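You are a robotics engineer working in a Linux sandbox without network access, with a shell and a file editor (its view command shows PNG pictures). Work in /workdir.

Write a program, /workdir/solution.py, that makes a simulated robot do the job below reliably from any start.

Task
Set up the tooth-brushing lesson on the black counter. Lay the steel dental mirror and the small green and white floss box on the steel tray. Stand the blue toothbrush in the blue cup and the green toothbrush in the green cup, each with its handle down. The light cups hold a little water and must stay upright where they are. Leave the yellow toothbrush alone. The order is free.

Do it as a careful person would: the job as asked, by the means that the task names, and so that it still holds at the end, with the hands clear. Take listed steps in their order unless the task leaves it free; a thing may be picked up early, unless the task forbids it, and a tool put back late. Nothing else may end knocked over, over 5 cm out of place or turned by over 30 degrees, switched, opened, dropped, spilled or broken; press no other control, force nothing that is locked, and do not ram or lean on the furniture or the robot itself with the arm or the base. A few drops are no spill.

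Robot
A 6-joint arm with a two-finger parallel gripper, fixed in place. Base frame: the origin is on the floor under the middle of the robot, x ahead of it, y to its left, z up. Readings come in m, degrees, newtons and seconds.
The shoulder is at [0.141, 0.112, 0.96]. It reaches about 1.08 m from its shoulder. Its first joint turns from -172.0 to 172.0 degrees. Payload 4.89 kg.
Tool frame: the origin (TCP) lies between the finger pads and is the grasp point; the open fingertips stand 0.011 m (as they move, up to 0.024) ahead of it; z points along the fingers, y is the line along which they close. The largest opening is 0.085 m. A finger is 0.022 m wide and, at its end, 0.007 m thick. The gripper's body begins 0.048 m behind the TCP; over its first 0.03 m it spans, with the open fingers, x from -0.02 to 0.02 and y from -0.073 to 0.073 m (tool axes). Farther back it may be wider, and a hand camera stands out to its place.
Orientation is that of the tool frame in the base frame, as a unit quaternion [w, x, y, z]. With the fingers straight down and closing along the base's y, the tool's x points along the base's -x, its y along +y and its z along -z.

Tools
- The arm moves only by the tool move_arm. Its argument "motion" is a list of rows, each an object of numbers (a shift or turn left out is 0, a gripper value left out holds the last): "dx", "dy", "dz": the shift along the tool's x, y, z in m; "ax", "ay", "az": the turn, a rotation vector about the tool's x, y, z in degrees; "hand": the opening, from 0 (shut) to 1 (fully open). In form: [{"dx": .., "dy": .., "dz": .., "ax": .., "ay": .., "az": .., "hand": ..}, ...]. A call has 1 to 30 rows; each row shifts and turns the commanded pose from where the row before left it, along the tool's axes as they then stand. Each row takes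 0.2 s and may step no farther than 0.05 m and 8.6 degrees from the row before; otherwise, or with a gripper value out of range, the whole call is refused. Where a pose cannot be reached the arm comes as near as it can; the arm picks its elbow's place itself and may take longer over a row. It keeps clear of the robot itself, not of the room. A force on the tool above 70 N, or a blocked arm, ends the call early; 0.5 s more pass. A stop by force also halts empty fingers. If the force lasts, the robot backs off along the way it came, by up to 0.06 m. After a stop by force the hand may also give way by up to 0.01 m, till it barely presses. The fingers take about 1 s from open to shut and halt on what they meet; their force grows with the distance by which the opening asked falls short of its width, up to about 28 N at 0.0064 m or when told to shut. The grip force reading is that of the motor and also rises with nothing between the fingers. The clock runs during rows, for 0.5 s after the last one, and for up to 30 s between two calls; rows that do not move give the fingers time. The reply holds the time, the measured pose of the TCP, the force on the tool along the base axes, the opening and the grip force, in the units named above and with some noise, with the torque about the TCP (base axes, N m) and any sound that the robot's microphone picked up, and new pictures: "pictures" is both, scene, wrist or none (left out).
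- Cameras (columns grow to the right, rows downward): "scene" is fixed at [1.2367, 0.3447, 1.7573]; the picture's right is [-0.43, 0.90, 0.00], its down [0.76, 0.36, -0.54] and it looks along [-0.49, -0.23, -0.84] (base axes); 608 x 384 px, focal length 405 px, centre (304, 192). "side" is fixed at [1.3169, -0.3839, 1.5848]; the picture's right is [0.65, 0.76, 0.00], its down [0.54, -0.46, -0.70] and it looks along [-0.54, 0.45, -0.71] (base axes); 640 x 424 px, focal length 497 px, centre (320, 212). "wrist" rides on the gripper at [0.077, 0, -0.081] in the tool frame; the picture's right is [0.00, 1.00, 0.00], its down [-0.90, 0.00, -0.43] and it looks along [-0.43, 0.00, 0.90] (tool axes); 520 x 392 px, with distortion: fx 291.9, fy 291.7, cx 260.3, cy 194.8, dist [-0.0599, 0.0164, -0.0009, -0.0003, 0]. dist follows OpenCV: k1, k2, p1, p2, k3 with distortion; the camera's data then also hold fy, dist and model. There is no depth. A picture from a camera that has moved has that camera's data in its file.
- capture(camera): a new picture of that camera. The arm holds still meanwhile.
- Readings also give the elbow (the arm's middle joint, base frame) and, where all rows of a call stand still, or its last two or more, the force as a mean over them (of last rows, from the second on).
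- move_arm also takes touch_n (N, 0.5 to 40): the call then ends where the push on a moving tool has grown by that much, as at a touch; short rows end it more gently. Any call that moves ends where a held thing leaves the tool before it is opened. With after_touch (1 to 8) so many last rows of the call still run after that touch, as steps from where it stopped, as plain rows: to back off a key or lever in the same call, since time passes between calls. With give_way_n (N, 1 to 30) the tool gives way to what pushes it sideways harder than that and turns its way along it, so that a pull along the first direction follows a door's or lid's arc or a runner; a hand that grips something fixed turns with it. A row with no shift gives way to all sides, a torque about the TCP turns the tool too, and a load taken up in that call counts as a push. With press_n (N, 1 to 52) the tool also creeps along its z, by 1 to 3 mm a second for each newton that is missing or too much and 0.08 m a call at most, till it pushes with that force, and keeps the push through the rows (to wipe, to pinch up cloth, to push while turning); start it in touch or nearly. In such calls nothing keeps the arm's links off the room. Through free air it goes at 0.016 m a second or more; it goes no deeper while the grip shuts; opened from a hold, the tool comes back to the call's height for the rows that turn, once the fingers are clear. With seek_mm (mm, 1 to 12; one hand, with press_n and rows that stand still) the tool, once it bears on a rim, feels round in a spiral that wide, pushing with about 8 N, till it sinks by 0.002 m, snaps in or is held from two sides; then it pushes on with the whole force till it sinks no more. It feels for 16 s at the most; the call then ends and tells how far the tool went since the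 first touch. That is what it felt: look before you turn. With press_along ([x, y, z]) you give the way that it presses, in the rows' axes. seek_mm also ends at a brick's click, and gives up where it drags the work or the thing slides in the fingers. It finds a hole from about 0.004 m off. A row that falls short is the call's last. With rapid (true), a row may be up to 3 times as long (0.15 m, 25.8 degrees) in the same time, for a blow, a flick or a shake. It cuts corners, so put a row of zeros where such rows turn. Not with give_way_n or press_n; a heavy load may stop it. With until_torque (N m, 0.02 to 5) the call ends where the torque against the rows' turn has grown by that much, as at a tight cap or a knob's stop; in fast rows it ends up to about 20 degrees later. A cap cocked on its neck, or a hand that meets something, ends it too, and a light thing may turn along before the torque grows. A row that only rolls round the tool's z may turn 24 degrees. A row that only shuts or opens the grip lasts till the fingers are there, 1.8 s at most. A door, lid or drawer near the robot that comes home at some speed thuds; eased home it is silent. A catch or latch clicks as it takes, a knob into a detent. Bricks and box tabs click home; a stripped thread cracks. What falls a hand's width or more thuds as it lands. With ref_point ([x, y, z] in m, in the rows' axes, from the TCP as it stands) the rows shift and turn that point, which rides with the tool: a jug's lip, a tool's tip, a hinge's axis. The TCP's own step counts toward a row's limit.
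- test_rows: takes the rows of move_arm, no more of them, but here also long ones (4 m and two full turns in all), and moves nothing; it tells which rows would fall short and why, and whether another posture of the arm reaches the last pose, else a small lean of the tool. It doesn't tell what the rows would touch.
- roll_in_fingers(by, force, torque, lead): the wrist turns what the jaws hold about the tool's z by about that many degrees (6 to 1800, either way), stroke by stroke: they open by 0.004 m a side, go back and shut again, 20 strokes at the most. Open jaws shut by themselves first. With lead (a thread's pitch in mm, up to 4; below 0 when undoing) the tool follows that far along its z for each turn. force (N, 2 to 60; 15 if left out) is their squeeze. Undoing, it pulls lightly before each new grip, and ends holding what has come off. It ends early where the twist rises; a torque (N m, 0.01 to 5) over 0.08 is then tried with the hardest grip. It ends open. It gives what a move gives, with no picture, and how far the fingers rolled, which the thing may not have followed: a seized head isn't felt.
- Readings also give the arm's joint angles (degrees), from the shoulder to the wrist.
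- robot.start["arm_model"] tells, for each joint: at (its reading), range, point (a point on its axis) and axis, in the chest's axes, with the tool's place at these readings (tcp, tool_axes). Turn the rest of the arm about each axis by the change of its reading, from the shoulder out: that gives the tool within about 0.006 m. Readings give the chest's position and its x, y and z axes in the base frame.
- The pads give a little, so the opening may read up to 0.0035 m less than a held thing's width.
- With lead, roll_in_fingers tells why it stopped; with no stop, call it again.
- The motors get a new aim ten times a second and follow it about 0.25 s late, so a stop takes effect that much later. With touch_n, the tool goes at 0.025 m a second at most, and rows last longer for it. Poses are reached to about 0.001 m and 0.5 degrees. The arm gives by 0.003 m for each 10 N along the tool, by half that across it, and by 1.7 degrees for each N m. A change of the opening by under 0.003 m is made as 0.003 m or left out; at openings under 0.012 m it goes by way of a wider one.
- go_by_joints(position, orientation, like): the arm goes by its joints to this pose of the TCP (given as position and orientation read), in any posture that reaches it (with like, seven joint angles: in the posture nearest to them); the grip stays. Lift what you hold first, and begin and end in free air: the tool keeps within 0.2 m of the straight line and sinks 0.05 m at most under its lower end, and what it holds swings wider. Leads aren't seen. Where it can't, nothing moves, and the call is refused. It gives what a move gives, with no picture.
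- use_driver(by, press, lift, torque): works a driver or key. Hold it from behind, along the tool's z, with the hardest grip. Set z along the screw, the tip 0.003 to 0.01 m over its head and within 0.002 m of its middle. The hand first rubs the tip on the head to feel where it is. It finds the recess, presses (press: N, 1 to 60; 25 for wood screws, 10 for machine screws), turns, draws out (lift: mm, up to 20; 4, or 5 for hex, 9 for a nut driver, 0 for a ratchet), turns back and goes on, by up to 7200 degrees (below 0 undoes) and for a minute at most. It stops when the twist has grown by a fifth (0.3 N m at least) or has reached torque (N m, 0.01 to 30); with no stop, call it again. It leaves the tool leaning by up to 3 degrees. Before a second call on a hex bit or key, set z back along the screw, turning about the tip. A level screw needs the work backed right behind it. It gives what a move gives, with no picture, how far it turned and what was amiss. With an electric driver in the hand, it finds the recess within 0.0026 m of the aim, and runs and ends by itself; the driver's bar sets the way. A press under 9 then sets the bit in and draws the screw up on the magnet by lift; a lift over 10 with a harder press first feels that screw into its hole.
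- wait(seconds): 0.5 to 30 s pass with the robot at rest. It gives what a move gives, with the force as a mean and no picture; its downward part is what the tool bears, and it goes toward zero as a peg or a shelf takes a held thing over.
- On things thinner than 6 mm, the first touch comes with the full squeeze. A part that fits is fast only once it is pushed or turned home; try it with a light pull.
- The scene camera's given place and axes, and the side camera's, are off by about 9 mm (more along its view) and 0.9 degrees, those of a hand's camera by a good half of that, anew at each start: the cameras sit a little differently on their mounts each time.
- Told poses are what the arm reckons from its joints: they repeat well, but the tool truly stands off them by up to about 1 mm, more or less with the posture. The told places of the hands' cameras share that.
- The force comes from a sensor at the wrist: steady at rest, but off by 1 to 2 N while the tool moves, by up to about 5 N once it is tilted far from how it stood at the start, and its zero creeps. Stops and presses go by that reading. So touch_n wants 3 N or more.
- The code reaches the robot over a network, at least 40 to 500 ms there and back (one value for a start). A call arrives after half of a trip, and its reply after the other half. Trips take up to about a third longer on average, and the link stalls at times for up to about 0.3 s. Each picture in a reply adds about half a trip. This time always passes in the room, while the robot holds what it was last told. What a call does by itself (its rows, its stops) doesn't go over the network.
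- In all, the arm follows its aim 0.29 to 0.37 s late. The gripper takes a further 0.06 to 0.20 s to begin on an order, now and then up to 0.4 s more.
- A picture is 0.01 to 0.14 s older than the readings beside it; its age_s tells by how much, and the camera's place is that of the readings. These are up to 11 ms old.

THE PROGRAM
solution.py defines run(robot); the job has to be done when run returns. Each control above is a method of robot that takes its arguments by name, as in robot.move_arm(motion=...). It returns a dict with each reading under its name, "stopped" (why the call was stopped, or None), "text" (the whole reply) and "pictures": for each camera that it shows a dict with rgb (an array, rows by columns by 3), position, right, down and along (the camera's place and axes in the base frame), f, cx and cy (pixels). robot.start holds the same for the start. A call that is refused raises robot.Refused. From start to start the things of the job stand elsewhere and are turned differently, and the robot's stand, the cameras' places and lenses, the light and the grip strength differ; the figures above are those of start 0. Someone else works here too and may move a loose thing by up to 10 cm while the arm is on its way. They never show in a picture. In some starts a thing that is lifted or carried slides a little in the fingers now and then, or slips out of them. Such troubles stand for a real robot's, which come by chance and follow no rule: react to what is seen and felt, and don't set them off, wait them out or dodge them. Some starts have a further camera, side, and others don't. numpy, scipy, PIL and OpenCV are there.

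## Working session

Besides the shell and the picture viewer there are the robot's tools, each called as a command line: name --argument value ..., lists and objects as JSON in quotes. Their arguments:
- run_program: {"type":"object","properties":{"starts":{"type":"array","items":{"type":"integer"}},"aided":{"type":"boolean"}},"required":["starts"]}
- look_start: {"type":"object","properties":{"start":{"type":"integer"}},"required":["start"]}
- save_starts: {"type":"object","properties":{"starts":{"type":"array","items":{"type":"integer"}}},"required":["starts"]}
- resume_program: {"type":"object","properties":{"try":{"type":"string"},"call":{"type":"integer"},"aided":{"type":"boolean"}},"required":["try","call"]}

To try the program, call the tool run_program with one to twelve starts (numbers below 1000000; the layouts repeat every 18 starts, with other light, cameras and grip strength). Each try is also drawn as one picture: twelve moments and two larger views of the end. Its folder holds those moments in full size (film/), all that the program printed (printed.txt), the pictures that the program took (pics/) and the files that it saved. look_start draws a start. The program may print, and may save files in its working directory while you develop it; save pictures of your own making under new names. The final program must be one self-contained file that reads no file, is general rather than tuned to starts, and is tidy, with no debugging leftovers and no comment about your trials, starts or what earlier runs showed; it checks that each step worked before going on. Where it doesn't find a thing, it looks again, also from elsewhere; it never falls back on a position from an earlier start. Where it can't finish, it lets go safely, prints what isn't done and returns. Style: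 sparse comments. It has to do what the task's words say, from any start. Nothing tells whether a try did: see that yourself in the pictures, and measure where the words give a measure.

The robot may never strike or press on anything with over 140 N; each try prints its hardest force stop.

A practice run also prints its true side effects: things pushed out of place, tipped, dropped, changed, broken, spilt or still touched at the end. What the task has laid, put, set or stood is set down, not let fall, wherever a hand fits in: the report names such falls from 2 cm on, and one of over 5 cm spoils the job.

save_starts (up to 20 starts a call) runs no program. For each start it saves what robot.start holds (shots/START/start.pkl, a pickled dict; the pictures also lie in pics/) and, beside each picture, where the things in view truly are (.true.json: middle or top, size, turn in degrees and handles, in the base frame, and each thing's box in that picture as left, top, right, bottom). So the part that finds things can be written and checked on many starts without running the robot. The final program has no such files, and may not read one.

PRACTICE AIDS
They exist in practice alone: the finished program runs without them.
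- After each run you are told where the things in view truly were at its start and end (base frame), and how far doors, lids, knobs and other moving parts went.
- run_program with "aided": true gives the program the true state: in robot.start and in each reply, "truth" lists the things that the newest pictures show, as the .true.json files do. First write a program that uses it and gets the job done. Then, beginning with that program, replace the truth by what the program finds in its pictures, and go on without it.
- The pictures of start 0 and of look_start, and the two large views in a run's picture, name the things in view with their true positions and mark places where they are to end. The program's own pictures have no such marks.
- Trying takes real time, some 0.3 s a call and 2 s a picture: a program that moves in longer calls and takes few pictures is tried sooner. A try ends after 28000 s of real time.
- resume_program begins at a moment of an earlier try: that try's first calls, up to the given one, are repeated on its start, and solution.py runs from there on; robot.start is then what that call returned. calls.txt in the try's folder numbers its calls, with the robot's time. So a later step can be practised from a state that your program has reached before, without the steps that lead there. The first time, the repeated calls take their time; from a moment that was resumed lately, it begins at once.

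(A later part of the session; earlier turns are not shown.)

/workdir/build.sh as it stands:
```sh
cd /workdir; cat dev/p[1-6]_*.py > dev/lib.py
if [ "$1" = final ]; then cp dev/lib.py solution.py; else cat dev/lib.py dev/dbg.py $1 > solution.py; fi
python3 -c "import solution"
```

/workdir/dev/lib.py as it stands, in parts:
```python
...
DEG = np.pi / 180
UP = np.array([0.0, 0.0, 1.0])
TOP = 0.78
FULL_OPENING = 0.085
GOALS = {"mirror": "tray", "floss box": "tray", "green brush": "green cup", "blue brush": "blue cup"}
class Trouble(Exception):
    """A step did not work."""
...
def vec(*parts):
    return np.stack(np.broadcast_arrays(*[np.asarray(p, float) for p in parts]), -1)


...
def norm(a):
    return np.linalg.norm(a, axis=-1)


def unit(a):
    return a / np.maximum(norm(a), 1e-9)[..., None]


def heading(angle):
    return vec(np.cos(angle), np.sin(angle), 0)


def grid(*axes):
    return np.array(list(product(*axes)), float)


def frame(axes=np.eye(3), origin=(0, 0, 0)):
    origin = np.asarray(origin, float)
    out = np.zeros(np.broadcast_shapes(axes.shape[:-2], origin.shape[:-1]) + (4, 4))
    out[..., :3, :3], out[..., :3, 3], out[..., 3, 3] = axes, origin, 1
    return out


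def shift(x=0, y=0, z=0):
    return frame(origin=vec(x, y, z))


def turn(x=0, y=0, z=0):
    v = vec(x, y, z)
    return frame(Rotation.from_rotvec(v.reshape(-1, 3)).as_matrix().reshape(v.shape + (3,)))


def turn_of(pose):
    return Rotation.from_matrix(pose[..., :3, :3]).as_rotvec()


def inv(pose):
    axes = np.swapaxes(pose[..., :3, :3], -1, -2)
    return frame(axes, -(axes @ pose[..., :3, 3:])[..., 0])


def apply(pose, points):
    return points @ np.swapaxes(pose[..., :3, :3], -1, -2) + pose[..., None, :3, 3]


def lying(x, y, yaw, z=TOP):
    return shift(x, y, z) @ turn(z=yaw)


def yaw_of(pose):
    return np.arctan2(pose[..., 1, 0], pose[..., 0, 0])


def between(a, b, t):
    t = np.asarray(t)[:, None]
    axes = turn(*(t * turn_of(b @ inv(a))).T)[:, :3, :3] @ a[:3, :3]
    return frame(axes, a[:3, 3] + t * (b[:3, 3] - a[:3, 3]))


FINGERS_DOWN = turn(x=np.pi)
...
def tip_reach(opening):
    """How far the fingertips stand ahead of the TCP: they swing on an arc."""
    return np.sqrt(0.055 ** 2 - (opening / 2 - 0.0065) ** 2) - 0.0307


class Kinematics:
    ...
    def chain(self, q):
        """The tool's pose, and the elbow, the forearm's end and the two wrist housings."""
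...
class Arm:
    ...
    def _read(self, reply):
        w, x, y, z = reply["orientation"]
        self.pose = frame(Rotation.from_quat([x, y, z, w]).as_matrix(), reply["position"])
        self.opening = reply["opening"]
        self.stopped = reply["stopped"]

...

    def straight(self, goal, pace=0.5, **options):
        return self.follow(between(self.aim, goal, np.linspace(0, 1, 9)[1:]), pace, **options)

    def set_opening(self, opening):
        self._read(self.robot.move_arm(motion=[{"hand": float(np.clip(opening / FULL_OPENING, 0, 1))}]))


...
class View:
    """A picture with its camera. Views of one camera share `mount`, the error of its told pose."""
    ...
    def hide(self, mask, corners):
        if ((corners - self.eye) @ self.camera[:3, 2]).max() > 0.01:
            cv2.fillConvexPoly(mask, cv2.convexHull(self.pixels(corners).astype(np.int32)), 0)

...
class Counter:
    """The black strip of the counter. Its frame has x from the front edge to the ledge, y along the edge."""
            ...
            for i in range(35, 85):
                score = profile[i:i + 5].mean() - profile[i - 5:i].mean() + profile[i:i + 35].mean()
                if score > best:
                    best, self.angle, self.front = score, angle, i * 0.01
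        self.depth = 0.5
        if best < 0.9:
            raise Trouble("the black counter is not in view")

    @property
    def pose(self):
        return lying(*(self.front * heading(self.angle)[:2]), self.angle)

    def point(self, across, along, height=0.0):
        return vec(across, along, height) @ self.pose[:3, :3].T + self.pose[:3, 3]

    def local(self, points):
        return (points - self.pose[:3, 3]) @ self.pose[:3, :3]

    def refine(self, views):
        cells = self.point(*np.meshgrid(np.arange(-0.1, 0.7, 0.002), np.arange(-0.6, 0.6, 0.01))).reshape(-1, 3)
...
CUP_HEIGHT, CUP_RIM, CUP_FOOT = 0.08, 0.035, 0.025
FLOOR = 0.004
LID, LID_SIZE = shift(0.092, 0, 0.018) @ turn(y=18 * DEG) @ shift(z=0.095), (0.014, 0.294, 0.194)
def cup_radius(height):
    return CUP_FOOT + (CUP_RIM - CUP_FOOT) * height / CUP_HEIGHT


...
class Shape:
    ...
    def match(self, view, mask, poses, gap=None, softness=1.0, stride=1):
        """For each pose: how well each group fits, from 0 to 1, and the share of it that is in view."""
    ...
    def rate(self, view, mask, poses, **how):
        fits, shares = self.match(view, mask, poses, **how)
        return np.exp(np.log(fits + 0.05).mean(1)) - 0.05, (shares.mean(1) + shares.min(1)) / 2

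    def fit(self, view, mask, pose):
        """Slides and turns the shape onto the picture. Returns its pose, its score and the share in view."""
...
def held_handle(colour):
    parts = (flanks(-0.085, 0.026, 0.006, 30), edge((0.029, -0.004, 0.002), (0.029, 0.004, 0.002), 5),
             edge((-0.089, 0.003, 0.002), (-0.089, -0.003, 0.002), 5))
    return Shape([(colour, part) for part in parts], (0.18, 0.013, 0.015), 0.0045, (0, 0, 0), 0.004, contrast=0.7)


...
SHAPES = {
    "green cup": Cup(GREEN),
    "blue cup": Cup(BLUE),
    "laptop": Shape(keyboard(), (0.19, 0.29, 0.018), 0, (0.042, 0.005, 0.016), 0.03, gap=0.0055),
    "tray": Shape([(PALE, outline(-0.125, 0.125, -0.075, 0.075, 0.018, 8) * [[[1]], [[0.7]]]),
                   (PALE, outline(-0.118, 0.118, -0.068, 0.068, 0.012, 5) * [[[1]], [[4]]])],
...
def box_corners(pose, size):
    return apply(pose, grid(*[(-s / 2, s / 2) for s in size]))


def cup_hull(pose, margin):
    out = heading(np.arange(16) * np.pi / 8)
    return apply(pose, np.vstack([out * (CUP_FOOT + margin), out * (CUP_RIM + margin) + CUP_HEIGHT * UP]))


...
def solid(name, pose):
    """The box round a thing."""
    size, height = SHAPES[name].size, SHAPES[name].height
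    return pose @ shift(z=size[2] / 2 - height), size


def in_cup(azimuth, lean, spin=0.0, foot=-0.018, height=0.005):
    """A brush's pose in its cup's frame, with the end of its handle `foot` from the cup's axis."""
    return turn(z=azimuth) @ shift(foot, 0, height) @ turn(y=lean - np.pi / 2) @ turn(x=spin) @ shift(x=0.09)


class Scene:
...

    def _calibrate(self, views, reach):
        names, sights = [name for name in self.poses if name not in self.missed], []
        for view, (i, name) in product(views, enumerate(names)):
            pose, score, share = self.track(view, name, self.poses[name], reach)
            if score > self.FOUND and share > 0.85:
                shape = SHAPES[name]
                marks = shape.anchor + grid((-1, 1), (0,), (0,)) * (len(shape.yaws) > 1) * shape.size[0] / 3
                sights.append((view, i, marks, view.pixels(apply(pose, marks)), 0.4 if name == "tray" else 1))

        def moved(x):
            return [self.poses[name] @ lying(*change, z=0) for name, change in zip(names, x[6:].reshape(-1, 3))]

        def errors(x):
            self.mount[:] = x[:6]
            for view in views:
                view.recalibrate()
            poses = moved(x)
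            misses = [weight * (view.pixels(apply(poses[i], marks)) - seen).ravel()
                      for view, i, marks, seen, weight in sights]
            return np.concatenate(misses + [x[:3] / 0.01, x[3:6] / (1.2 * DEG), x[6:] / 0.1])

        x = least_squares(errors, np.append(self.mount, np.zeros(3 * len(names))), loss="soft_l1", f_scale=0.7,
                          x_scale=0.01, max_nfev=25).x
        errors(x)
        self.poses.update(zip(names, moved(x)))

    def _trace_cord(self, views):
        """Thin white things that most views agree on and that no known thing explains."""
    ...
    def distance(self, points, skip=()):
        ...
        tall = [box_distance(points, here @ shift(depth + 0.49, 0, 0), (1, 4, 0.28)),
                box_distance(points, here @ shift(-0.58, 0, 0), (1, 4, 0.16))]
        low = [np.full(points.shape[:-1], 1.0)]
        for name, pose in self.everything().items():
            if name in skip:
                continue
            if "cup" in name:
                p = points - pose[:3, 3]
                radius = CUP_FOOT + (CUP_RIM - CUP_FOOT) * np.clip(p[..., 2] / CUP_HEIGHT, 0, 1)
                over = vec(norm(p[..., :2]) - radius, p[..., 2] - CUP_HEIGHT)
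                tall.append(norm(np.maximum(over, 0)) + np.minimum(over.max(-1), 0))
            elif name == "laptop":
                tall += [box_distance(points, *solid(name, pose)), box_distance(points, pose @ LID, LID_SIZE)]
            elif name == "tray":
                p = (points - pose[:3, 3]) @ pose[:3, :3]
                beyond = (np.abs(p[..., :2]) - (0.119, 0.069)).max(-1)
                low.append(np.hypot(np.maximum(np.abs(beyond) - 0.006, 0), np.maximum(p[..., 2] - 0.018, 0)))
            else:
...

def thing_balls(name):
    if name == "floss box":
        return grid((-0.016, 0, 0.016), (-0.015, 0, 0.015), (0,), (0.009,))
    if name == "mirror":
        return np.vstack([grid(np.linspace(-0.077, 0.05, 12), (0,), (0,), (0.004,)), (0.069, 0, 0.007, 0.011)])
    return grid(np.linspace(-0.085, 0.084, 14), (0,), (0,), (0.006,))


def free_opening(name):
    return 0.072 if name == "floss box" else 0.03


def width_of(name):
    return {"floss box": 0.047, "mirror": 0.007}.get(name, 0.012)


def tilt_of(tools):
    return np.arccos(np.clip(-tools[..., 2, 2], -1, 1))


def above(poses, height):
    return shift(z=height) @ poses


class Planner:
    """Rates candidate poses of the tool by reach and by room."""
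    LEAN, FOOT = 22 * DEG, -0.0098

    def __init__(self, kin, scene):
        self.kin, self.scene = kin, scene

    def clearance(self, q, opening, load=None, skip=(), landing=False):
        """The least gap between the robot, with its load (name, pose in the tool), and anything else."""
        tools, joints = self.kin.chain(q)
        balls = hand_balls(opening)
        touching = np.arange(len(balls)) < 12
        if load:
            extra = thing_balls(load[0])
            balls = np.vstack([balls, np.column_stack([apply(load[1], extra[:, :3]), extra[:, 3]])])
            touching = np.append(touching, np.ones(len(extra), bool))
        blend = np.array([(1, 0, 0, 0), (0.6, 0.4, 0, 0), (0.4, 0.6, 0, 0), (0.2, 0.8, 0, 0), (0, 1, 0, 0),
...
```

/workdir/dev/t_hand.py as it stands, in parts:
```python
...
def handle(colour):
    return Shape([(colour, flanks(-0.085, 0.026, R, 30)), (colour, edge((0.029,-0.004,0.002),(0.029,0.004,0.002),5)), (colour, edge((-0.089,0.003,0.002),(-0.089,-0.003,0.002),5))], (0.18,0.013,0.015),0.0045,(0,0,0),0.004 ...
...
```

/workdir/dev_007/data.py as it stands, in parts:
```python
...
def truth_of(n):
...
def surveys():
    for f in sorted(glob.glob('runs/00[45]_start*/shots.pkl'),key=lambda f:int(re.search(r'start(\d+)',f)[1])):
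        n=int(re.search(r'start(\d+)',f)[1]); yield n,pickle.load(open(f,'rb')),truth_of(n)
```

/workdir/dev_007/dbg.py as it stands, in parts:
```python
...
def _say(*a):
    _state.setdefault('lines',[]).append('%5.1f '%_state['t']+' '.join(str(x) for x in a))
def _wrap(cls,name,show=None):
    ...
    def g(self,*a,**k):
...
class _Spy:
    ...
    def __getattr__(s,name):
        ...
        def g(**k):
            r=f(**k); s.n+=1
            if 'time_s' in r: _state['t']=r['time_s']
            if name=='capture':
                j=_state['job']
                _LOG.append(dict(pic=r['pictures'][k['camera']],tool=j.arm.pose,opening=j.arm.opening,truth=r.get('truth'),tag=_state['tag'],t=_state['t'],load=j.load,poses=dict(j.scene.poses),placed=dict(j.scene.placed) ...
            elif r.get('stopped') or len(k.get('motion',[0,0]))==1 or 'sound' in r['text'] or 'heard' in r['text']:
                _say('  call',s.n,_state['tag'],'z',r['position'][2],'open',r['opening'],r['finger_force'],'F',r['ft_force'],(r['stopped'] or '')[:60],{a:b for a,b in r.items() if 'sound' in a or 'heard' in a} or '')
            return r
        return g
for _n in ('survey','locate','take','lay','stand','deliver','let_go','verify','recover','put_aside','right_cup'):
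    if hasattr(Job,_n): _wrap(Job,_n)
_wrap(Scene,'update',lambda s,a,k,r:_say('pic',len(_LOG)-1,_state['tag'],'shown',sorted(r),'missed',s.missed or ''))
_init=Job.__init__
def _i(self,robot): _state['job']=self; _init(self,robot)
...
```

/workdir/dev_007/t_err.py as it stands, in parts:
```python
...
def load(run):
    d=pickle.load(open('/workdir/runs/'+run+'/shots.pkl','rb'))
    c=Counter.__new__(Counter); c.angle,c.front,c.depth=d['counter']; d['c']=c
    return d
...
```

```bash
cd /workdir/dev && python3 - <<'E'
p=open('p4_scene.py').read()
a=p.index('def in_cup('); b=p.index('    def _calibrate(')
p=p[:a]+'''def thing_balls(name):
    """Balls (x, y, z, radius) that cover a thing."""
    if name == "floss box":
        return grid((-0.016, 0, 0.016), (-0.015, 0, 0.015), (0,), (0.009,))
    if name == "mirror":
        return np.vstack([grid(np.linspace(-0.077, 0.05, 12), (0,), (0,), (0.004,)), (0.069, 0, 0.007, 0.011)])
    return grid(np.linspace(-0.085, 0.084, 14), (0,), (0,), (0.006,))


def in_cup(azimuth, lean, spin=0.0, foot=-0.018, height=FLOOR + 0.003):
    """A brush's pose in its cup's frame, with the end of its handle `foot` from the cup's axis."""
    return turn(z=azimuth) @ shift(foot, 0, height) @ turn(y=lean - np.pi / 2) @ turn(x=spin) @ shift(x=0.09)


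def brush_in_fingers(view, name, held):
    """The pose in the tool of a held brush, from the ends and the apparent width of its handle."""
    colour = SHAPES[name].seed
    shape, plain, middle = held_handle(colour), view.features[colour], int(view.centre[0])
    view.features[colour] = plain / np.maximum(plain[:, middle - 20:middle + 20].max(1, keepdims=True), 0.5)
    best = held
    for step, reach in ((0.003, (13, 1, 1, 4, 7)), (0.0015, (2,) * 5), (0.0007, (2,) * 5), (0.0007, (2,) * 5)):
        x, y, yaw, z, pitch = grid(*[np.arange(-r, r + 1) * step for r in reach]).T
        tries = shift(x, y / 3, z) @ turn(y=pitch / 0.06, z=yaw / 0.3) @ best
        fits, shares = shape.match(view, np.ones_like(plain), view.tool @ tries, max(0.7 * step, 0.001),
                                   stride=4 if step > 0.002 else 1)
        score = (0.4 + (fits - 0.4) * np.minimum(2 * shares, 1)) @ (0.6, 0.2, 0.2)
        best = tries[np.argmax(score - 3 * moved_by(tries @ inv(held), np.eye(4), 0.06))]
    view.features[colour] = plain
    return best


class Scene:
    """What is known of the things on the counter. A thing at its goal is kept relative to that goal."""
    FOUND = 0.62

    def __init__(self, counter, mount):
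        self.counter, self.mount = counter, mount
        self.poses = {}
        self.missed = set()
        self.placed = {}
        self.cord = np.zeros((0, 3))

    def everything(self):
        return {**self.poses, **{name: self.poses[GOALS[name]] @ pose for name, pose in self.placed.items()}}

    def put(self, name, pose, at_goal=False):
        self.missed.discard(name)
        self.placed.pop(name, None)
        self.poses.pop(name, None)
        if at_goal:
            self.placed[name] = inv(self.poses[GOALS[name]]) @ pose
        else:
            self.poses[name] = pose

    def over_tray(self, pose):
        return "tray" in self.poses and (np.abs((inv(self.poses["tray"]) @ pose)[:2, 3]) < (0.125, 0.075)).all()

    def flat(self, name, pose):
        """How the thing would lie at this place."""
        return lying(*pose[:2, 3], yaw_of(pose), TOP + SHAPES[name].height + FLOOR * self.over_tray(pose))

    def mask(self, view, name):
        """The part of the picture where this thing is neither hidden nor to be taken for another."""
        mask = view.open.copy()
        for other, pose in self.everything().items():
            if other == name or "cup" in name or other in self.missed:
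                continue
            if other == "laptop":
                view.hide(mask, box_corners(pose @ LID, LID_SIZE))
            elif "cup" in other:
                view.hide(mask, cup_hull(pose, 0.003))
            elif name == "mirror" and other != "tray":
                centre, size = solid(other, pose)
                view.hide(mask, box_corners(centre, size + 0.003))
        return mask

    def search(self, views, name):
        found = [SHAPES[name].search(view, self.mask(view, name), self.counter) for view in views]
        found = [(*f, view) for f, view in zip(found, views)
                 if f and f[1] > self.FOUND and f[2] > (0.78 if "cup" in name else 0.5)]
        if not found:
            return None
        pose, _, _, view = max(found, key=lambda f: f[1] * f[2])
        if name in GOALS and self.over_tray(pose):
            pose = self.track(view, name, self.flat(name, pose), 0.003)[0]
        return pose

    def track(self, view, name, pose, reach):
        shape, mask = SHAPES[name], self.mask(view, name)
        offsets = np.arange(-reach, reach + 1e-4, 0.003)
        poses = pose @ shift(*grid(offsets, offsets).T)
        score, share = shape.rate(view, mask, poses, stride=2)
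        return shape.fit(view, mask, poses[np.argmax(score * share)])

    def survey(self, views, names):
        """Finds these things anew, and with them the error in the hand camera's mount."""
        for name in names:
            pose = self.search(views, name)
            if pose is None:
                self.missed.add(name)
            else:
                self.put(name, pose)
        for reach in (0.018, 0.003):
            self._calibrate(views, reach)
        self.counter.refine(views)
        self._trace_cord(views)

    def update(self, view, name, anywhere=False):
        """Follows a thing in a new picture; returns whether the picture shows it."""
        last = self.poses.get(name)
        if name not in self.missed:
            if SHAPES[name].rate(view, self.mask(view, name), last[None])[1][0] < 0.3:
                return False
            pose, score, share = self.track(view, name, last, 0.003)
            if score > self.FOUND:
                if share > 0.6:
                    self.put(name, pose)
                return True
            if share > 0.6:
                self.missed.add(name)
        pose = self.search([view], name)
        if pose is None or not (anywhere or last is not None and moved_by(last, pose, 0) < 0.13):
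            return False
        self.put(name, pose)
        return True

    def at_goal(self, view, name):
        """The thing's pose if the picture shows it standing in its cup or lying free on the tray."""
        if "brush" in name:
            azimuth, lean = (grid(np.arange(0, 360, 3), (18, 22, 26, 30, 34)) * DEG).T
            poses = self.poses[GOALS[name]] @ in_cup(azimuth, lean, foot=0.027 - 0.076 * np.tan(lean))
            score, share = SHAPES[name].rate(view, view.open, poses)
            best = np.argmax(score * share)
            return poses[best] if score[best] > 0.5 and share[best] > 0.6 else None
        pose, score, share = self.track(view, name, self.everything()[name], 0.009)
        if score < 0.55 or share < 0.6:
            pose = self.search([view], name)
        if pose is None or not self.over_tray(pose):
            return None
        balls = thing_balls(name)
        return pose if (self.distance(apply(pose, balls[:, :3]), (name,)) - balls[:, 3]).min() > -0.003 else None

'''+p[b:]
p=p.replace("radius = CUP_FOOT + (CUP_RIM - CUP_FOOT) * np.clip(p[..., 2] / CUP_HEIGHT, 0, 1)\n                over = vec(norm(p[..., :2]) - radius,","over = vec(norm(p[..., :2]) - cup_radius(np.clip(p[..., 2], 0, CUP_HEIGHT)),")
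open('p4_scene.py','w').write(p)

p=open('p1_core.py').read()
p=p.replace('''def between(a, b, t):''','''def above(poses, height):
    return shift(z=height) @ poses


def moved_by(a, b, lever=0.08):
    change = inv(a) @ b
    return norm(change[..., :3, 3]) + lever * norm(turn_of(change))


def between(a, b, t):''')
p=p.replace('''        self.opening = reply["opening"]
''','''        self.opening, self.squeeze = reply["opening"], reply["finger_force"]
''')
p=p.replace('''    def straight(self, goal, pace=0.5, **options):
        return self.follow(between(self.aim, goal, np.linspace(0, 1, 9)[1:]), pace, **options)
''','''    @property
    def holding(self):
        return self.squeeze > 4 and self.opening > 0.002
''')
p+='''
    def pinch(self, width):
        """Closes only just past the width, which is the lightest grip that these jaws have."""
        for short in (0.0012, 0.0024, 0.0036):
            self.set_opening(width - short)
            if self.holding:
                return
            self.set_opening(width + 0.004)
'''
open('p1_core.py','w').write(p)
E
cat > p5_plan.py <<'E'


# ---------------------------------------------------------------- planning

CAMERA = np.array([(0.077, 0, -0.081)])


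def hand_balls(opening):
    """Balls (x, y, z, radius) that cover the hand; the first twelve are the fingertips."""
    tip, gap = tip_reach(opening), opening / 2
    ends = [(x, gap + 0.004, tip - 0.004, 0.004) for x in (-0.008, -0.003, 0.003, 0.008)]
    ends += [(x, gap + 0.006, tip - 0.013, 0.0065) for x in (-0.005, 0.005)]
    side = [(x, gap + 0.007, tip - 0.025, 0.008) for x in (-0.005, 0.005)]
    side += [(0, gap + 0.014, tip - 0.044, 0.016), (0, 0.022, -0.058, 0.022), (0, 0.035, -0.08, 0.022)]
    side += np.linspace((0, gap + 0.025, tip - 0.043, 0.01), (0, 0.062, -0.074, 0.012), 4).tolist()
    rest = [(0, 0, z, 0.042) for z in (-0.11, -0.14, -0.17, -0.2)]
    rest += [(-0.044, 0, -0.092, 0.019), (-0.044, 0, -0.112, 0.019), (0.083, 0, -0.095, 0.023), (0.055, 0, -0.117, 0.01)]
    mirrored = np.array((1, -1, 1, 1))
    return np.vstack([ends, ends * mirrored, side, side * mirrored, rest])


def width_of(name, grip=np.eye(4)):
    if name == "floss box":
        return 0.048 if abs(grip[0, 1]) > 0.7 else 0.045
    return 0.008 if name == "mirror" else 0.012


def release_opening(name):
    return width_of(name) + 0.016


def tilt_of(tools):
    return np.arccos(np.clip(-tools[..., 2, 2], -1, 1))


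class Planner:
    """Rates candidate poses of the tool by reach and by room. A load is a name and a pose in the tool."""

    def __init__(self, kin, scene):
        self.kin, self.scene = kin, scene

    def clearance(self, q, opening, load=None, skip=(), landing=False):
        """The least gap between the robot, with its load, and anything else."""
        tools, joints = self.kin.chain(q)
        balls = hand_balls(opening)
        touching = np.arange(len(balls)) < 12
        if load:
            extra, skip = thing_balls(load[0]), (*skip, load[0])
            balls = np.vstack([balls, np.column_stack([apply(load[1], extra[:, :3]), extra[:, 3]])])
            touching = np.append(touching, np.ones(len(extra), bool))
        blend = np.array([(1, 0, 0, 0), (0.6, 0.4, 0, 0), (0.4, 0.6, 0, 0), (0.2, 0.8, 0, 0), (0, 1, 0, 0),
                          (0, 0.5, 0.5, 0), (0, 0, 1, 0), (0, 0, 0, 1)])
        points = np.concatenate([apply(tools, balls[:, :3]), blend @ joints], -2)
        radii = np.append(balls[:, 3], (0.075, 0.05, 0.05, 0.05, 0.065, 0.05, 0.063, 0.063))
        to_top = points[..., 2] - TOP + np.append(touching & landing, np.zeros(len(blend)))
        return (np.minimum(self.scene.distance(points, skip), to_top) - radii).min(-1)

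    def cost(self, tools, opening, **how):
        q = self.kin.joints(tools)
        room = self.kin.room(q)
        cost = np.full(len(tools), np.inf)
        fine = np.flatnonzero(room > 0)
        if len(fine):
            gap = self.clearance(q[fine], opening, **how)
            cost[fine] = np.where(gap > 0, 4 * np.exp(-np.abs(gap) / 0.006) + np.exp(-room[fine] / (6 * DEG)), np.inf)
        return cost

    def _worst(self, base, legs):
        """Adds to the base cost that of the worst leg; a leg is poses, an opening and further options."""
        worst = np.where(np.isfinite(base), 0.0, np.inf)
        for tools, opening, how in legs:
            left = np.flatnonzero(np.isfinite(worst))
            if len(left):
                worst[left] = np.maximum(worst[left], self.cost(tools[left], opening, **how))
        return base + worst

    def grasps(self, name, opening, anywhere=False):
        """Grasps as poses of the tool in the thing's frame, with their costs, the best first."""
        if name == "floss box":
            spots, best, turns = (0,), 0, (0, 90, 180, 270)
        elif name == "mirror":
            spots, best, turns = np.arange(-0.05, 0.021, 0.01), 0, (0, 180)
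        elif anywhere:
            spots, best, turns = np.arange(-0.078, 0.021, 0.014), 0, (0, 180)
        else:
            spots, best, turns = (0.013, 0.02), 0.02, (0, 180)
        x, yaw, pitch, roll = grid(spots, turns, np.arange(-32, 33, 8), (-14, -7, 0, 7, 14)).T
        grips = shift(x) @ turn(z=yaw * DEG) @ turn(y=pitch * DEG) @ turn(x=roll * DEG) @ FINGERS_DOWN
        gap = 0.002 + tip_reach(0.045) - tip_reach(opening) if name == "floss box" else 0.0012
        corner = 0.011 * np.abs(grips[:, 2, 0]) + (opening / 2 + 0.007) * np.abs(grips[:, 2, 1])
        grips = grips @ shift(z=(SHAPES[name].height - gap - corner) / -grips[:, 2, 2] - tip_reach(opening))
        cost = np.abs(x - best) * 25 + (pitch / 24) ** 2 + (roll / 6) ** 2
        if "brush" in name and not anywhere:
            cost += 3 * (yaw == 0)  # with the camera on the handle's side, the cup stays in view
        tools, how = self.scene.poses[name] @ grips, dict(skip=(name,), landing=True)
        cost = self._worst(cost, [(tools @ shift(z=-back), opening, how) for back in (0, 0.03, 0.07)]
                           + [(above(tools, 0.03), width_of(name), how)])
        order = np.argsort(cost)[:np.isfinite(cost).sum()]
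        return grips[order], cost[order]

    def pick(self, name):
        """A grasp, its opening, and whether the thing can go straight to its goal with it."""
        openings = width_of(name) + np.array((0.02, 0.013))
        best, least = None, np.inf
        for opening, extra in zip(openings, (0, 2)):
            for grip, cost in list(zip(*self.grasps(name, opening)))[:25]:
                if cost + extra + 0.3 > least:
                    break
                cost += extra + (self.into_cup if "brush" in name else self.onto_tray)(name, inv(grip))[-1]
                if cost < least:
                    best, least = (grip, opening, True), cost
        for opening in openings:
            if best is None:
                best = next(((grip, opening, False) for grip in self.grasps(name, opening, True)[0]), None)
        if best is None:
            raise Trouble(f"there is no room to grasp the {name}")
        return best

    def into_cup(self, name, held):
        """Poses of the tool with the handle's end over the cup's middle and on its floor, and their cost."""
        cup = GOALS[name]
        base = self.scene.poses[cup]
        azimuth, spin, lean = (grid(np.arange(0, 360, 15), (0, -30, 30, -60, 60), (14, 22)) * DEG).T
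        entry = base @ in_cup(azimuth, lean, spin, 0, CUP_HEIGHT + 0.03) @ inv(held)
        tools = base @ in_cup(azimuth, lean, spin, 0.0047 - 0.038 * np.tan(lean), FLOOR) @ inv(held)
        resting = apply(base @ in_cup(azimuth, 33 * DEG), thing_balls(name)[-5:, :3])
        gap = self.scene.distance(resting, (cup, name)).min(-1) - 0.008
        cost = np.where(gap > 0, np.exp(-np.abs(gap) / 0.02), np.inf) + (spin / (60 * DEG)) ** 2
        cost = cost + (tilt_of(tools) / (60 * DEG)) ** 2 + lean / (10 * DEG)
        legs = [(tools @ shift(z=-back), release_opening(name), dict(skip=(name,))) for back in (0, 0.025, 0.05)]
        legs += [(frame(tools[:, :3, :3], part * entry[:, :3, 3] + (1 - part) * tools[:, :3, 3]), width_of(name),
                  dict(skip=(cup,), load=(name, held))) for part in (0.5, 1)]
        cost = self._worst(cost, legs)
        best = np.argmin(cost)
        return entry[best], tools[best], cost[best]

    def _lay(self, name, held, poses, cost):
        """The best pose of the tool for laying the thing at one of these poses, if need be a little tilted."""
        out = unit((poses[:, :3, 3] - self.kin.base) * (1, 1, 0))
        tilts = np.repeat(np.array((0, 4, 8)) * DEG, len(poses))
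        poses, out, cost = np.tile(poses, (3, 1, 1)), np.tile(out, (3, 1)), np.tile(cost, 3)
        poses[:, :3, :3] = turn(*(np.cross(out, UP) * tilts[:, None]).T)[:, :3, :3] @ poses[:, :3, :3]
        sag = np.abs(poses[:, 2, :2]) @ SHAPES[name].size[:2] / 2
        tools = above(poses, sag) @ inv(held)
        how = dict(landing=True, load=(name, held))
        legs = [(above(tools, height), release_opening(name), how) for height in (0, 0.03, 0.07)]
        cost = self._worst(cost + tilts / (5 * DEG) + sag * 150, legs)
        return tools[np.argmin(cost)], cost.min()

    def onto_tray(self, name, held):
        if name == "mirror":
            x, y, yaw = grid((-0.015, 0, 0.015), (-0.028, 0.028), (0, 180)).T
        else:
            x, y, yaw = grid(np.arange(-0.07, 0.071, 0.035), (-0.025, 0.025), np.arange(0, 360, 45)).T
        poses = self.scene.poses["tray"] @ lying(x, y, yaw * DEG, FLOOR + SHAPES[name].height)
        return self._lay(name, held, poses, np.abs(x) * 4 + (yaw % 90 > 0) * 0.3)

    def onto_counter(self, name, held, near):
        """A free place within easy reach."""
        along = np.clip(self.scene.counter.local(near)[1], -0.25, 0.25)
        across, along, yaw = grid((0.12, 0.18, 0.24, 0.3), along + np.arange(-0.3, 0.31, 0.06), np.arange(0, 360, 45)).T
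        spots = self.scene.counter.point(across, along, SHAPES[name].height)
        poses = frame(origin=spots) @ turn(z=yaw * DEG)
        gap = self.scene.distance(apply(poses, thing_balls(name)[:, :3]), (name,)).min(-1)
        cost = 2 * norm(spots - near) + 6 * np.exp(-np.maximum(gap, 0) / 0.025)
        cost += 5 * np.maximum(norm(spots[:, :2]) - 0.8, 0) + 100 * np.array([self.scene.over_tray(p) for p in poses])
        order = np.argsort(cost)[:60]
        return self._lay(name, held, poses[order], cost[order])

    def viewpoint(self, start, target, axes, cost, aims, opening, load=None, name=None, tried=()):
        """A free pose with one of these orientations that has the target at one of these tool points."""
        tools = (frame(axes, target)[:, None] @ frame(origin=-np.array(aims))).reshape(-1, 4, 4)
        q = self.kin.joints(tools)
        cost = np.add.outer(cost, np.arange(len(aims)) * 0.2).ravel() + 0.3 * norm(q - self.kin.joints(start))
        for other in tried:
            cost += 5 * np.exp(-norm(apply(tools, CAMERA) - apply(other, CAMERA))[:, 0] / 0.15)
        if load:
            cost += 20 * np.maximum(0.12 - self.scene.counter.local(tools[:, :3, 3])[:, 0], 0)
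        order = np.argsort(cost)
        order = order[self.kin.room(q[order]) > 3 * DEG][:400]
        tools, cost = tools[order], cost[order]
        cost[self.clearance(q[order], opening, load) < 0.025] = np.inf
        if name:
            marks = apply(self.scene.everything()[name], grid((-0.4, 0, 0.4), (0,), (0.5,)) * SHAPES[name].size)
            rays = marks + unit(apply(tools, CAMERA) - marks) * np.arange(0.03, 0.23, 0.015)[:, None, None, None]
            cost += 6 * (self.scene.distance(rays, (name,)) < 0).any(0).mean(-1)
        if not np.isfinite(cost).any():
            raise Trouble("there is no free place to look from")
        return tools[np.argmin(cost)]

    def _ways(self, start, goal):
        """Ways with the tool on a line, then on the joints' arc; the least detour at either end comes first."""
        q0, q1 = self.kin.joints(start), self.kin.joints(goal)
        t = np.linspace(0, 1, 61)[:, None]
        bump = np.sin(np.clip(np.minimum(t, 1 - t) / 0.25, 0, 1) * np.pi / 2)
        detours = np.vstack([np.outer((0, 0.03, 0.06, 0.1, 0.16, 0.24), UP),
                             0.1 * heading(np.arange(8) * 45 * DEG) + 0.06 * UP])
        lengths = norm(detours) + 2 * norm(detours[:, :2])
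        choices = sorted(product(range(len(detours)), range(len(detours)), (0, 1)),
                         key=lambda c: lengths[c[0]] + lengths[c[1]] + 0.3 * c[2])
        for first, last, arc in choices:
            wait = 0.17 * (np.array((first, last)) > 0)
            s = np.clip((t - wait[0]) / (1 - wait.sum()), 0, 1)
            s = s * s * (3 - 2 * s)
            tools = self.kin.chain(q0 + (q1 - q0) * s)[0]
            if not arc:
                tools[:, :3, 3] = start[:3, 3] + (goal - start)[:3, 3] * s
            tools[:, :3, 3] += bump * (detours[first] + (detours[last] - detours[first]) * s)
            q = self.kin.joints(tools)
            if self.kin.room(q).min() > min(self.kin.room(q0), 0) - DEG and np.abs(np.diff(q, axis=0)).max() < 20 * DEG:
                yield tools, q

    def route(self, start, goal, opening, load=None):
        best, least = None, -np.inf
        for tools, q in self._ways(start, goal):
            gap = self.clearance(q, opening, load)
            away = [gap[i] - 0.003 + 0.2 * norm(tools[:, :3, 3] - tools[i, :3, 3]) for i in (0, -1)]
            spare = (gap - np.minimum(np.minimum(*away), 0.025)).min()
            if spare > least:
                best, least = tools, spare
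            if spare >= 0:
                break
        if least < -0.012:
            raise Trouble("there is no free way")
        return best[1:]
E
cat > p6_job.py <<'E'


# ---------------------------------------------------------------- the job

class Job:
    def __init__(self, robot):
        self.robot, self.arm = robot, Arm(robot)
        mount = np.zeros(6)
        views = [View(picture, mount, self.arm.pose, self.arm.opening) if camera == "wrist" else View(picture, np.zeros(6))
                 for camera, picture in robot.start["pictures"].items()]
        self.scene = Scene(Counter(views), mount)
        self.plan = Planner(self.arm.kin, self.scene)
        self.load = None

    # ---- moving

    def follow(self, poses, pace, **options):
        arrived = self.arm.follow(poses, pace, **options)
        if self.load and not self.arm.holding:
            (name, held), self.load = self.load, None
            self.scene.put(name, self.scene.flat(name, self.arm.pose @ held))
            self.scene.missed.add(name)
            raise Trouble(f"the {name} slipped out of the fingers")
        return arrived

    def go(self, goal, pace=0.5, **options):
        return self.follow(between(self.arm.aim, goal, np.linspace(0, 1, 9)[1:]), pace, **options)

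    def travel(self, goal):
        if not self.follow(self.plan.route(self.arm.aim, goal, self.arm.opening, self.load), 0.8 if self.load else 1):
            self.go(above(self.arm.aim, 0.03))
            raise Trouble("the arm was held up on its way")

    def hover(self, target, yaws, yaw_costs, aims, name=None, tried=()):
        """Points the hand at the target from above, leaning where reach, room or sight ask for it."""
        leans = np.vstack([(0, 0), grid(np.arange(6, 49, 6), (0,)), grid((12, 24, 36), np.arange(45, 360, 45))])
        tilt, side = np.tile(leans * DEG, (len(yaws), 1)).T
        outward = target - self.arm.kin.base
        axis = np.cross(heading(np.arctan2(outward[1], outward[0]) + side), UP)
        axes = turn(*(axis * tilt[:, None]).T) @ turn(z=np.repeat(yaws, len(leans))) @ FINGERS_DOWN
        cost = tilt / (12 * DEG) + np.repeat(yaw_costs, len(leans))
        self.travel(self.plan.viewpoint(self.arm.aim, target, axes[:, :3, :3], cost, aims, self.arm.opening,
                                        self.load, name, tried))

    # ---- looking

    def snap(self):
        picture = self.robot.capture(camera="wrist")["pictures"]["wrist"]
        view = View(picture, self.scene.mount, self.arm.pose, self.arm.opening)
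        if self.load:
            view.hide(view.open, box_corners(*solid(self.load[0], view.tool @ self.load[1])))
        return view

    def sees(self, name, view):
        """Whether the picture shows this thing; the other loose things are followed in it too."""
        for other in SHAPES:
            if other != name and other not in self.scene.placed and not (self.load and other == self.load[0]):
                self.scene.update(view, other)
        return self.scene.update(view, name, anywhere=True)

    def stays(self, name, within):
        """Whether a new picture shows the thing where it was expected."""
        expected = self.scene.poses[name]
        if not self.sees(name, self.snap()):
            self.scene.missed.add(name)
            return False
        return moved_by(expected @ shift(), self.scene.poses[name]) < within

    def survey(self, names, offset=0.0):
        counter, views = self.scene.counter, []
        if self.arm.opening < 0.08:
            self.arm.set_opening(FULL_OPENING)
        for side, along in product((1, -1), (0.5, 0.2, -0.1, -0.4)):
            yaws = counter.angle + side * np.array((90, 70, 110)) * DEG
            self.hover(counter.point(0.25, side * (along + offset)), yaws, (0, 1.5, 1.5), [(0, 0, 0.4), (0, 0, 0.45)])
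            views.append(self.snap())
        self.scene.survey(views, names)

    def views_of(self, name):
        """Pictures of the place where the thing was last seen, each from another side."""
        tried = []
        for distance in (0.22, 0.3, 0.36) if name in self.scene.poses else ():
            yaws = yaw_of(self.arm.aim) + np.arange(8) * 45 * DEG
            aims = grid((0,), (0.09, -0.09) if self.load else (0,), (distance, distance + 0.06))
            self.hover(self.scene.poses[name][:3, 3], yaws, np.zeros(8), aims, name, tried)
            tried.append(self.arm.pose)
            yield self.snap()

    def locate(self, name):
        if any(self.sees(name, view) for view in self.views_of(name)):
            return
        if not self.load:
            self.survey([name], 0.08)
            if name not in self.scene.missed:
                return
        raise Trouble(f"the {name} is not to be seen")

    def verify(self, name):
        """Looks whether the thing is at its goal, and notes the answer."""
        scene, goal = self.scene, GOALS[name]
        for view in self.views_of(goal):
            pose = scene.at_goal(view, name) if self.sees(goal, view) else None
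            if pose is not None:
                scene.put(name, pose, at_goal=True)
                return True
        if name in scene.placed:
            scene.put(name, scene.flat(name, scene.everything()[name]))
        scene.missed.add(name)
        return False

    # ---- taking

    def reach_for(self, name, grip, opening):
        """Brings the open fingers round the thing; returns whether it is seen to lie between them."""
        arm = self.arm
        if abs(arm.opening - opening) > 0.002:
            arm.set_opening(opening)
        self.travel(self.scene.poses[name] @ grip @ shift(z=-0.07))
        if not self.stays(name, 0.01):
            return False
        tool = self.scene.poses[name] @ grip
        if self.go(tool @ shift(z=-0.028)) and self.go(above(tool, 0.005), 0.2, touch_n=4):
            if name == "floss box":
                touched = not self.go(tool, 0.05, touch_n=4)
            else:
                touched = not self.go(above(tool, -0.005), 0.05, touch_n=4)
            self.go(above(arm.pose, 0.0012) if touched else tool)
            if self.stays(name, 0.012):
                return True
        self.go(tool @ shift(z=-0.07))
        return False

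    def take(self, name):
        """Grasps and lifts the thing; returns whether this grasp can bring it to its goal."""
        arm, scene = self.arm, self.scene
        for _ in range(4):
            if name in scene.missed:
                self.locate(name)
            grip, opening, direct = self.plan.pick(name)
            if self.reach_for(name, grip, opening):
                break
        else:
            raise Trouble(f"the fingers did not get round the {name}")
        width = width_of(name, grip)
        if name == "floss box":
            arm.pinch(width)
        else:
            arm.set_opening(0)
        if not arm.holding or abs(arm.opening - width) > 0.004:
            arm.set_opening(opening)
            self.go(arm.aim @ shift(z=-0.07))
            scene.missed.add(name)
            raise Trouble(f"the fingers did not close on the {name}")
        held = inv(grip)
        held[[0, 2], 3] = (inv(arm.pose) @ scene.poses[name])[[0, 2], 3]
        self.load = name, held
        self.go(above(arm.aim, 0.03), 0.3)
        return direct

    # ---- delivering

    def let_go(self, retreat):
        """Opens the fingers and draws back; returns where the load was."""
        (name, held), self.load = self.load, None
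        pose = self.arm.pose @ held
        self.arm.set_opening(release_opening(name))
        self.go(retreat, 0.3)
        return pose

    def lower(self, tool):
        """Lowers the load till it touches; it may hang lower than it was grasped."""
        self.go(above(tool, 0.04))
        self.go(above(tool, -0.012), 0.12, touch_n=3.5)
        if self.arm.pose[2, 3] - tool[2, 3] > 0.022:
            self.go(above(tool, 0.07))
            raise Trouble(f"the {self.load[0]} met something on its way down")
        return self.let_go(above(self.arm.aim, 0.07))

    def lay_on_tray(self, name):
        for _ in range(4):
            if "tray" in self.scene.missed:
                self.locate("tray")
            tool, cost = self.plan.onto_tray(*self.load)
            if not np.isfinite(cost):
                raise Trouble(f"there is no room for the {name} on the tray")
            self.travel(above(tool, 0.07))
            if self.stays("tray", 0.008):
                return self.scene.flat(name, self.lower(tool))
        raise Trouble("the tray does not stay where it was seen")

    def put_aside(self):
        name = self.load[0]
        if "brush" in name:
            self.check_brush(self.snap())
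        tool, cost = self.plan.onto_counter(*self.load, self.arm.pose[:3, 3])
        if not np.isfinite(cost):
            raise Trouble(f"there is no room to put down the {name}")
        self.travel(above(tool, 0.07))
        self.scene.put(name, self.scene.flat(name, self.lower(tool)))

    def check_brush(self, view):
        """Returns whether the brush has slid in the fingers."""
        name, held = self.load
        seen = brush_in_fingers(view, name, held)
        slid = moved_by(held @ shift(-0.09), seen @ shift(-0.09), 0) > 0.006
        if slid:
            self.load = name, seen
        return slid

    def way_into_cup(self):
        entry, bottom, cost = self.plan.into_cup(*self.load)
        if not np.isfinite(cost):
            raise Trouble(f"there is no room to reach into the {GOALS[self.load[0]]}")
        return entry, bottom

    def face_cup(self, cup):
        """Looks at the cup from beside it, with the brush already upright."""
        arm, scene = self.arm, self.scene
        for _ in range(3):
            entry, expected = self.way_into_cup()[0], scene.poses[cup]
            axes = between(entry, turn(z=yaw_of(entry)) @ FINGERS_DOWN, np.linspace(0, 0.8, 5))[:, :3, :3]
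            aims = [(x, y, z) for z in (0.2, 0.25, 0.3) for x in (0, -0.04, 0.04) for y in (0.55 * z, -0.55 * z)]
            self.travel(self.plan.viewpoint(arm.aim, expected[:3, 3] + 0.04 * UP, axes, np.linspace(0, 2, 5), aims,
                                            arm.opening, self.load, cup))
            view = self.snap()
            self.check_brush(view)
            if not self.sees(cup, view):
                self.locate(cup)
            if moved_by(expected, scene.poses[cup], 0) < 0.01:
                return
        raise Trouble(f"the {cup} does not stay where it was seen")

    def stand_in_cup(self, name):
        arm, scene, cup = self.arm, self.scene, GOALS[name]
        for _ in range(3):
            self.face_cup(cup)
            for _ in range(3):
                entry, bottom = self.way_into_cup()
                self.travel(entry)
                if not self.check_brush(self.snap()):
                    break
            self.go(bottom, 0.15, touch_n=3.5)
            seen, score, share = scene.track(self.snap(), cup, scene.poses[cup], 0.015)
            around = share < 0.3 or score > 0.45 and moved_by(seen, scene.poses[cup], 0) < 0.014
            if around and arm.pose[2, 3] - bottom[2, 3] < 0.03:
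                pose = self.let_go(arm.aim @ shift(z=-0.05))
                return scene.poses[cup] @ in_cup(yaw_of(inv(scene.poses[cup]) @ pose), 30 * DEG)
            self.go(entry, 0.3)
        raise Trouble(f"the {name} did not go into the {cup}")

    def deliver(self, name):
        scene, goal = self.scene, GOALS[name]
        if goal in scene.missed:
            self.locate(goal)
        if name in scene.missed and name in scene.poses:
            if moved_by(scene.poses[name], scene.poses[goal], 0) < 0.25 and self.verify(name):
                return
        if not self.take(name):
            return self.put_aside()
        scene.put(name, self.stand_in_cup(name) if "brush" in name else self.lay_on_tray(name), at_goal=True)
        if not self.verify(name):
            raise Trouble(f"the {name} is not seen at the {goal}")

    def free_hand(self):
        """Puts down what is still held: at a free place, or else right where it is."""
        for _ in range(2):
            if self.load:
                self.attempt(self.put_aside)
        if self.load:
            name = self.load[0]
            self.go(above(self.arm.aim, TOP - self.arm.aim[2, 3]), 0.2, touch_n=3.5)
            self.scene.put(name, self.scene.flat(name, self.let_go(self.arm.aim @ shift(z=-0.07))))
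            self.scene.missed.add(name)

    def attempt(self, step, *arguments):
        try:
            step(*arguments)
        except (Trouble, self.robot.Refused) as trouble:
            print(trouble)

    def work(self):
        scene = self.scene
        self.survey(list(SHAPES))
        if scene.missed:
            self.survey([name for name in SHAPES if name in scene.missed], 0.15)
        tries = dict.fromkeys(GOALS, 0)
        for _ in range(3):
            while todo := [name for name in GOALS if name not in scene.placed and tries[name] < 5]:
                name = min(todo, key=lambda name: tries[name] // 3)
                tries[name] += 1
                self.attempt(self.deliver, name)
                self.attempt(self.free_hand)
            done = list(scene.placed)
            for name in done:
                self.attempt(self.verify, name)
            if len(scene.placed) == len(done):
                break


def run(robot):
    done = {}
    try:
        job = Job(robot)
        done = job.scene.placed
        job.work()
    except (Trouble, robot.Refused) as trouble:
        print(trouble)
    for name, goal in GOALS.items():
        if name not in done:
            print(f"Not done: the {name} is not {'on' if goal == 'tray' else 'in'} the {goal}.")
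E
sed -i 's/moved_by(expected @ shift(), /moved_by(expected, /' p6_job.py
sh ../build.sh; cat > t_plan.py <<'E'
import sys,time,os; sys.path[:0]=['dev','.']
from lib import *; from data import *
C=pickle.load(open('dev/cache3.pkl','rb')) if os.path.exists('dev/cache3.pkl') else {}
def more():
    yield from surveys()
    for n in (1,3,7):
        d=pickle.load(open(f'runs/007_start{n}/shots.pkl','rb')); d['shots']=d['shots'][:8]; yield n,d,truth_of(n)
if __name__=='__main__':
  for n,d,tr in more():
    if n not in C:
        m=np.zeros(6); V=[View(s['pic'],m,s['tool'],s['opening']) for s in d['shots']]
        S=Scene(Counter(V),m); S.survey(V,list(SHAPES)); C[n]=S
    S=C[n]; K=Kinematics(d['start']); P=Planner(K,S); S.kin=K
    print(n,'missed',S.missed or '','err',[int(round(norm(S.poses[k][:2,3]-tr[k][:2])*1e3)) for k in tr if k in S.poses and 'yel' not in k],end=' ')
    for k in GOALS:
        if GOALS[k] not in S.poses: continue
        t=time.time(); g,o,direct=P.pick(k)
        if not direct: print('|',k,'REGRASP',end=' '); continue
        r=(P.into_cup if 'brush' in k else P.onto_tray)(k,inv(g))
        print('| %s %.1f o%.0f p%d r%d'%(k[:2],r[-1],o*1e3,*np.round(np.arcsin(g[:2,2])/DEG)),('%s tilt%.0f lean%.0f'%('Hh'[int(g[0,0]>0)],tilt_of(r[1])/DEG,np.arccos((r[1]@inv(g))[2,0])/DEG) if 'brush' in k else ''),'%.0fs'%(time.time()-t),end=' ')
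    print()
  pickle.dump(C,open('dev/cache3.pkl','wb'))
E
cd ..; python3 dev/t_plan.py
```

```text
0 missed {'blue cup'} err [2, 1, 1, 2, 0, 1] | mi 0.7 o28 p0 r0  0s | fl 0.5 o65 p0 r0  0s | gr 2.6 o32 p-16 r0 H tilt60 lean14 1s 
2 missed  err [1, 1, 0, 1, 1, 0, 1] | mi 0.7 o28 p0 r0  0s | fl 0.4 o65 p0 r0  0s | gr 3.4 o32 p0 r0 H tilt76 lean14 0s | bl 3.6 o32 p-8 r0 H tilt70 lean14 0s 
4 missed  err [3, 1, 1, 0, 1, 1, 1] | mi 0.7 o28 p8 r0  0s | fl 0.4 o65 p0 r0  0s | green brush REGRASP | bl 3.0 o32 p-8 r0 H tilt68 lean14 1s 
5 missed  err [1, 1, 1, 0, 1, 0, 2] | mi 0.7 o28 p0 r0  0s | fl 0.4 o65 p0 r0  0s | gr 2.8 o32 p-16 r0 H tilt60 lean14 1s | bl 2.6 o32 p-16 r0 H tilt60 lean14 1s 
6 missed  err [1, 1, 1, 2, 2, 1, 1] | mi 0.7 o28 p0 r0  0s | fl 0.4 o65 p0 r0  0s | gr 2.6 o32 p-16 r0 H tilt60 lean14 1s | bl 4.6 o32 p8 r0 H tilt76 lean22 0s 
8 missed  err [0, 1, 2, 2, 2, 1, 1] | mi 0.8 o28 p16 r0  0s | fl 0.5 o65 p-8 r0  0s | gr 2.6 o32 p-16 r0 H tilt60 lean14 1s | bl 2.6 o32 p-16 r0 H tilt60 lean14 1s 
9 missed  err [1, 1, 1, 1, 1, 1, 1] | mi 0.7 o28 p0 r0  0s | fl 0.4 o65 p0 r0  0s | gr 2.6 o32 p-16 r0 H tilt60 lean14 1s | bl 2.6 o32 p-16 r0 H tilt60 lean14 1s 
11 missed  err [1, 3, 2, 2, 1, 2, 1] | mi 0.7 o28 p0 r0  0s | fl 0.4 o65 p0 r0  0s | gr 3.2 o32 p-16 r0 H tilt62 lean14 0s | bl 2.8 o32 p-16 r0 H tilt60 lean14 1s 
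12 missed  err [1, 1, 1, 1, 1, 0, 1] | mi 0.7 o28 p0 r0  0s | fl 0.4 o65 p0 r0  0s | gr 2.9 o32 p-8 r0 H tilt68 lean14 0s | bl 2.6 o32 p-16 r0 H tilt60 lean14 1s 
15 missed  err [2, 0, 1, 1, 2, 1, 1] | mi 0.7 o28 p0 r0  0s | fl 0.4 o65 p0 r0  0s | gr 2.6 o32 p-16 r0 H tilt60 lean14 1s | bl 2.6 o32 p-16 r0 h tilt60 lean14 1s 
16 missed  err [1, 2, 1, 2, 2, 1, 1] | mi 0.7 o28 p0 r0  0s | fl 0.4 o65 p0 r0  0s | gr 2.6 o32 p-16 r0 H tilt60 lean14 1s | bl 2.7 o32 p-16 r0 H tilt60 lean14 1s 
1 missed  err [1, 2, 2, 1, 1, 2, 1] | mi 0.7 o28 p0 r0  0s | fl 0.4 o65 p0 r0  0s | gr 2.6 o32 p-16 r0 H tilt60 lean14 1s | bl 2.6 o32 p-16 r0 H tilt60 lean14 1s 
3 missed  err [1, 2, 1, 1, 1, 1, 2] | mi 0.7 o28 p0 r0  0s | fl 0.4 o65 p0 r0  0s | gr 2.6 o32 p-16 r0 h tilt60 lean14 1s | bl 2.6 o32 p-16 r0 H tilt60 lean14 1s 
7 missed  err [1, 0, 0, 1, 1, 0, 0] | mi 0.7 o28 p0 r0  0s | fl 0.4 o65 p0 r0  0s | gr 4.0 o32 p0 r0 H tilt76 lean14 0s | bl 2.9 o32 p-8 r0 h tilt68 lean14 1s 
```

```bash
cd /workdir && python3 - <<'E'
p=open('dev/dbg.py').read()
a=p.index("            elif r.get('stopped')"); b=p.index("            return r\n        return g")
p=p[:a]+'''            elif r.get('stopped') or r.get('heard') or (len(k.get('motion',[0,0]))==1 and (r['finger_force']>2 or 'floss' in _state['tag'])):
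                _say('  c%d'%s.n,_state['tag'].split('/')[-1],'z',r['position'][2],'open',k['motion'][0].get('hand') and round(k['motion'][0]['hand']*.085,4) or '',r['opening'],r['finger_force'],'Fz',r['ft_force'][2],(r['stopped'] or '').replace('stopped in ','').replace('the force on the tool changed by as much','touch')[:36],r.get('heard') or '')
'''+p[b:]
a=p.index("for _n in ("); b=p.index("_init=Job.__init__")
p=p[:a]+'''def _pic(): return 'p%d %s'%(len(_LOG)-1,_state['tag'].split('/')[-1])
for _n in ('survey','locate','take','reach_for','lay_on_tray','stand_in_cup','face_cup','deliver','let_go','put_aside','free_hand','right_cup'):
    if hasattr(Job,_n): _wrap(Job,_n)
_wrap(Job,'verify',lambda s,a,k,r:_say(_pic(),r,s.scene.missed or ''))
_wrap(Job,'stays',lambda s,a,k,r:None if r else _say(_pic(),'NOT THERE',s.scene.missed or ''))
_wrap(Job,'check_brush',lambda s,a,k,r:_say(_pic(),'SLID') if r else None)
_wrap(Planner,'pick',lambda s,a,k,r:_say('pick',a[0],'Hh'[int(r[0][0,0]>0)],np.round(np.arcsin(r[0][:2,2])/DEG),round(r[1],3),r[2]))
'''+p[b:]
p=p.replace("placed=dict(j.scene.placed),","placed=dict(j.scene.placed),missed=set(j.scene.missed),")
open('dev/dbg.py','w').write(p)
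E
sh build.sh; cat > lg.sh <<'E'
for r in "$@"; do echo "== $r"; cut -c1-130 /workdir/runs/$r/log.txt | tr -s ' '; done
E
```

```text
(no output)
```

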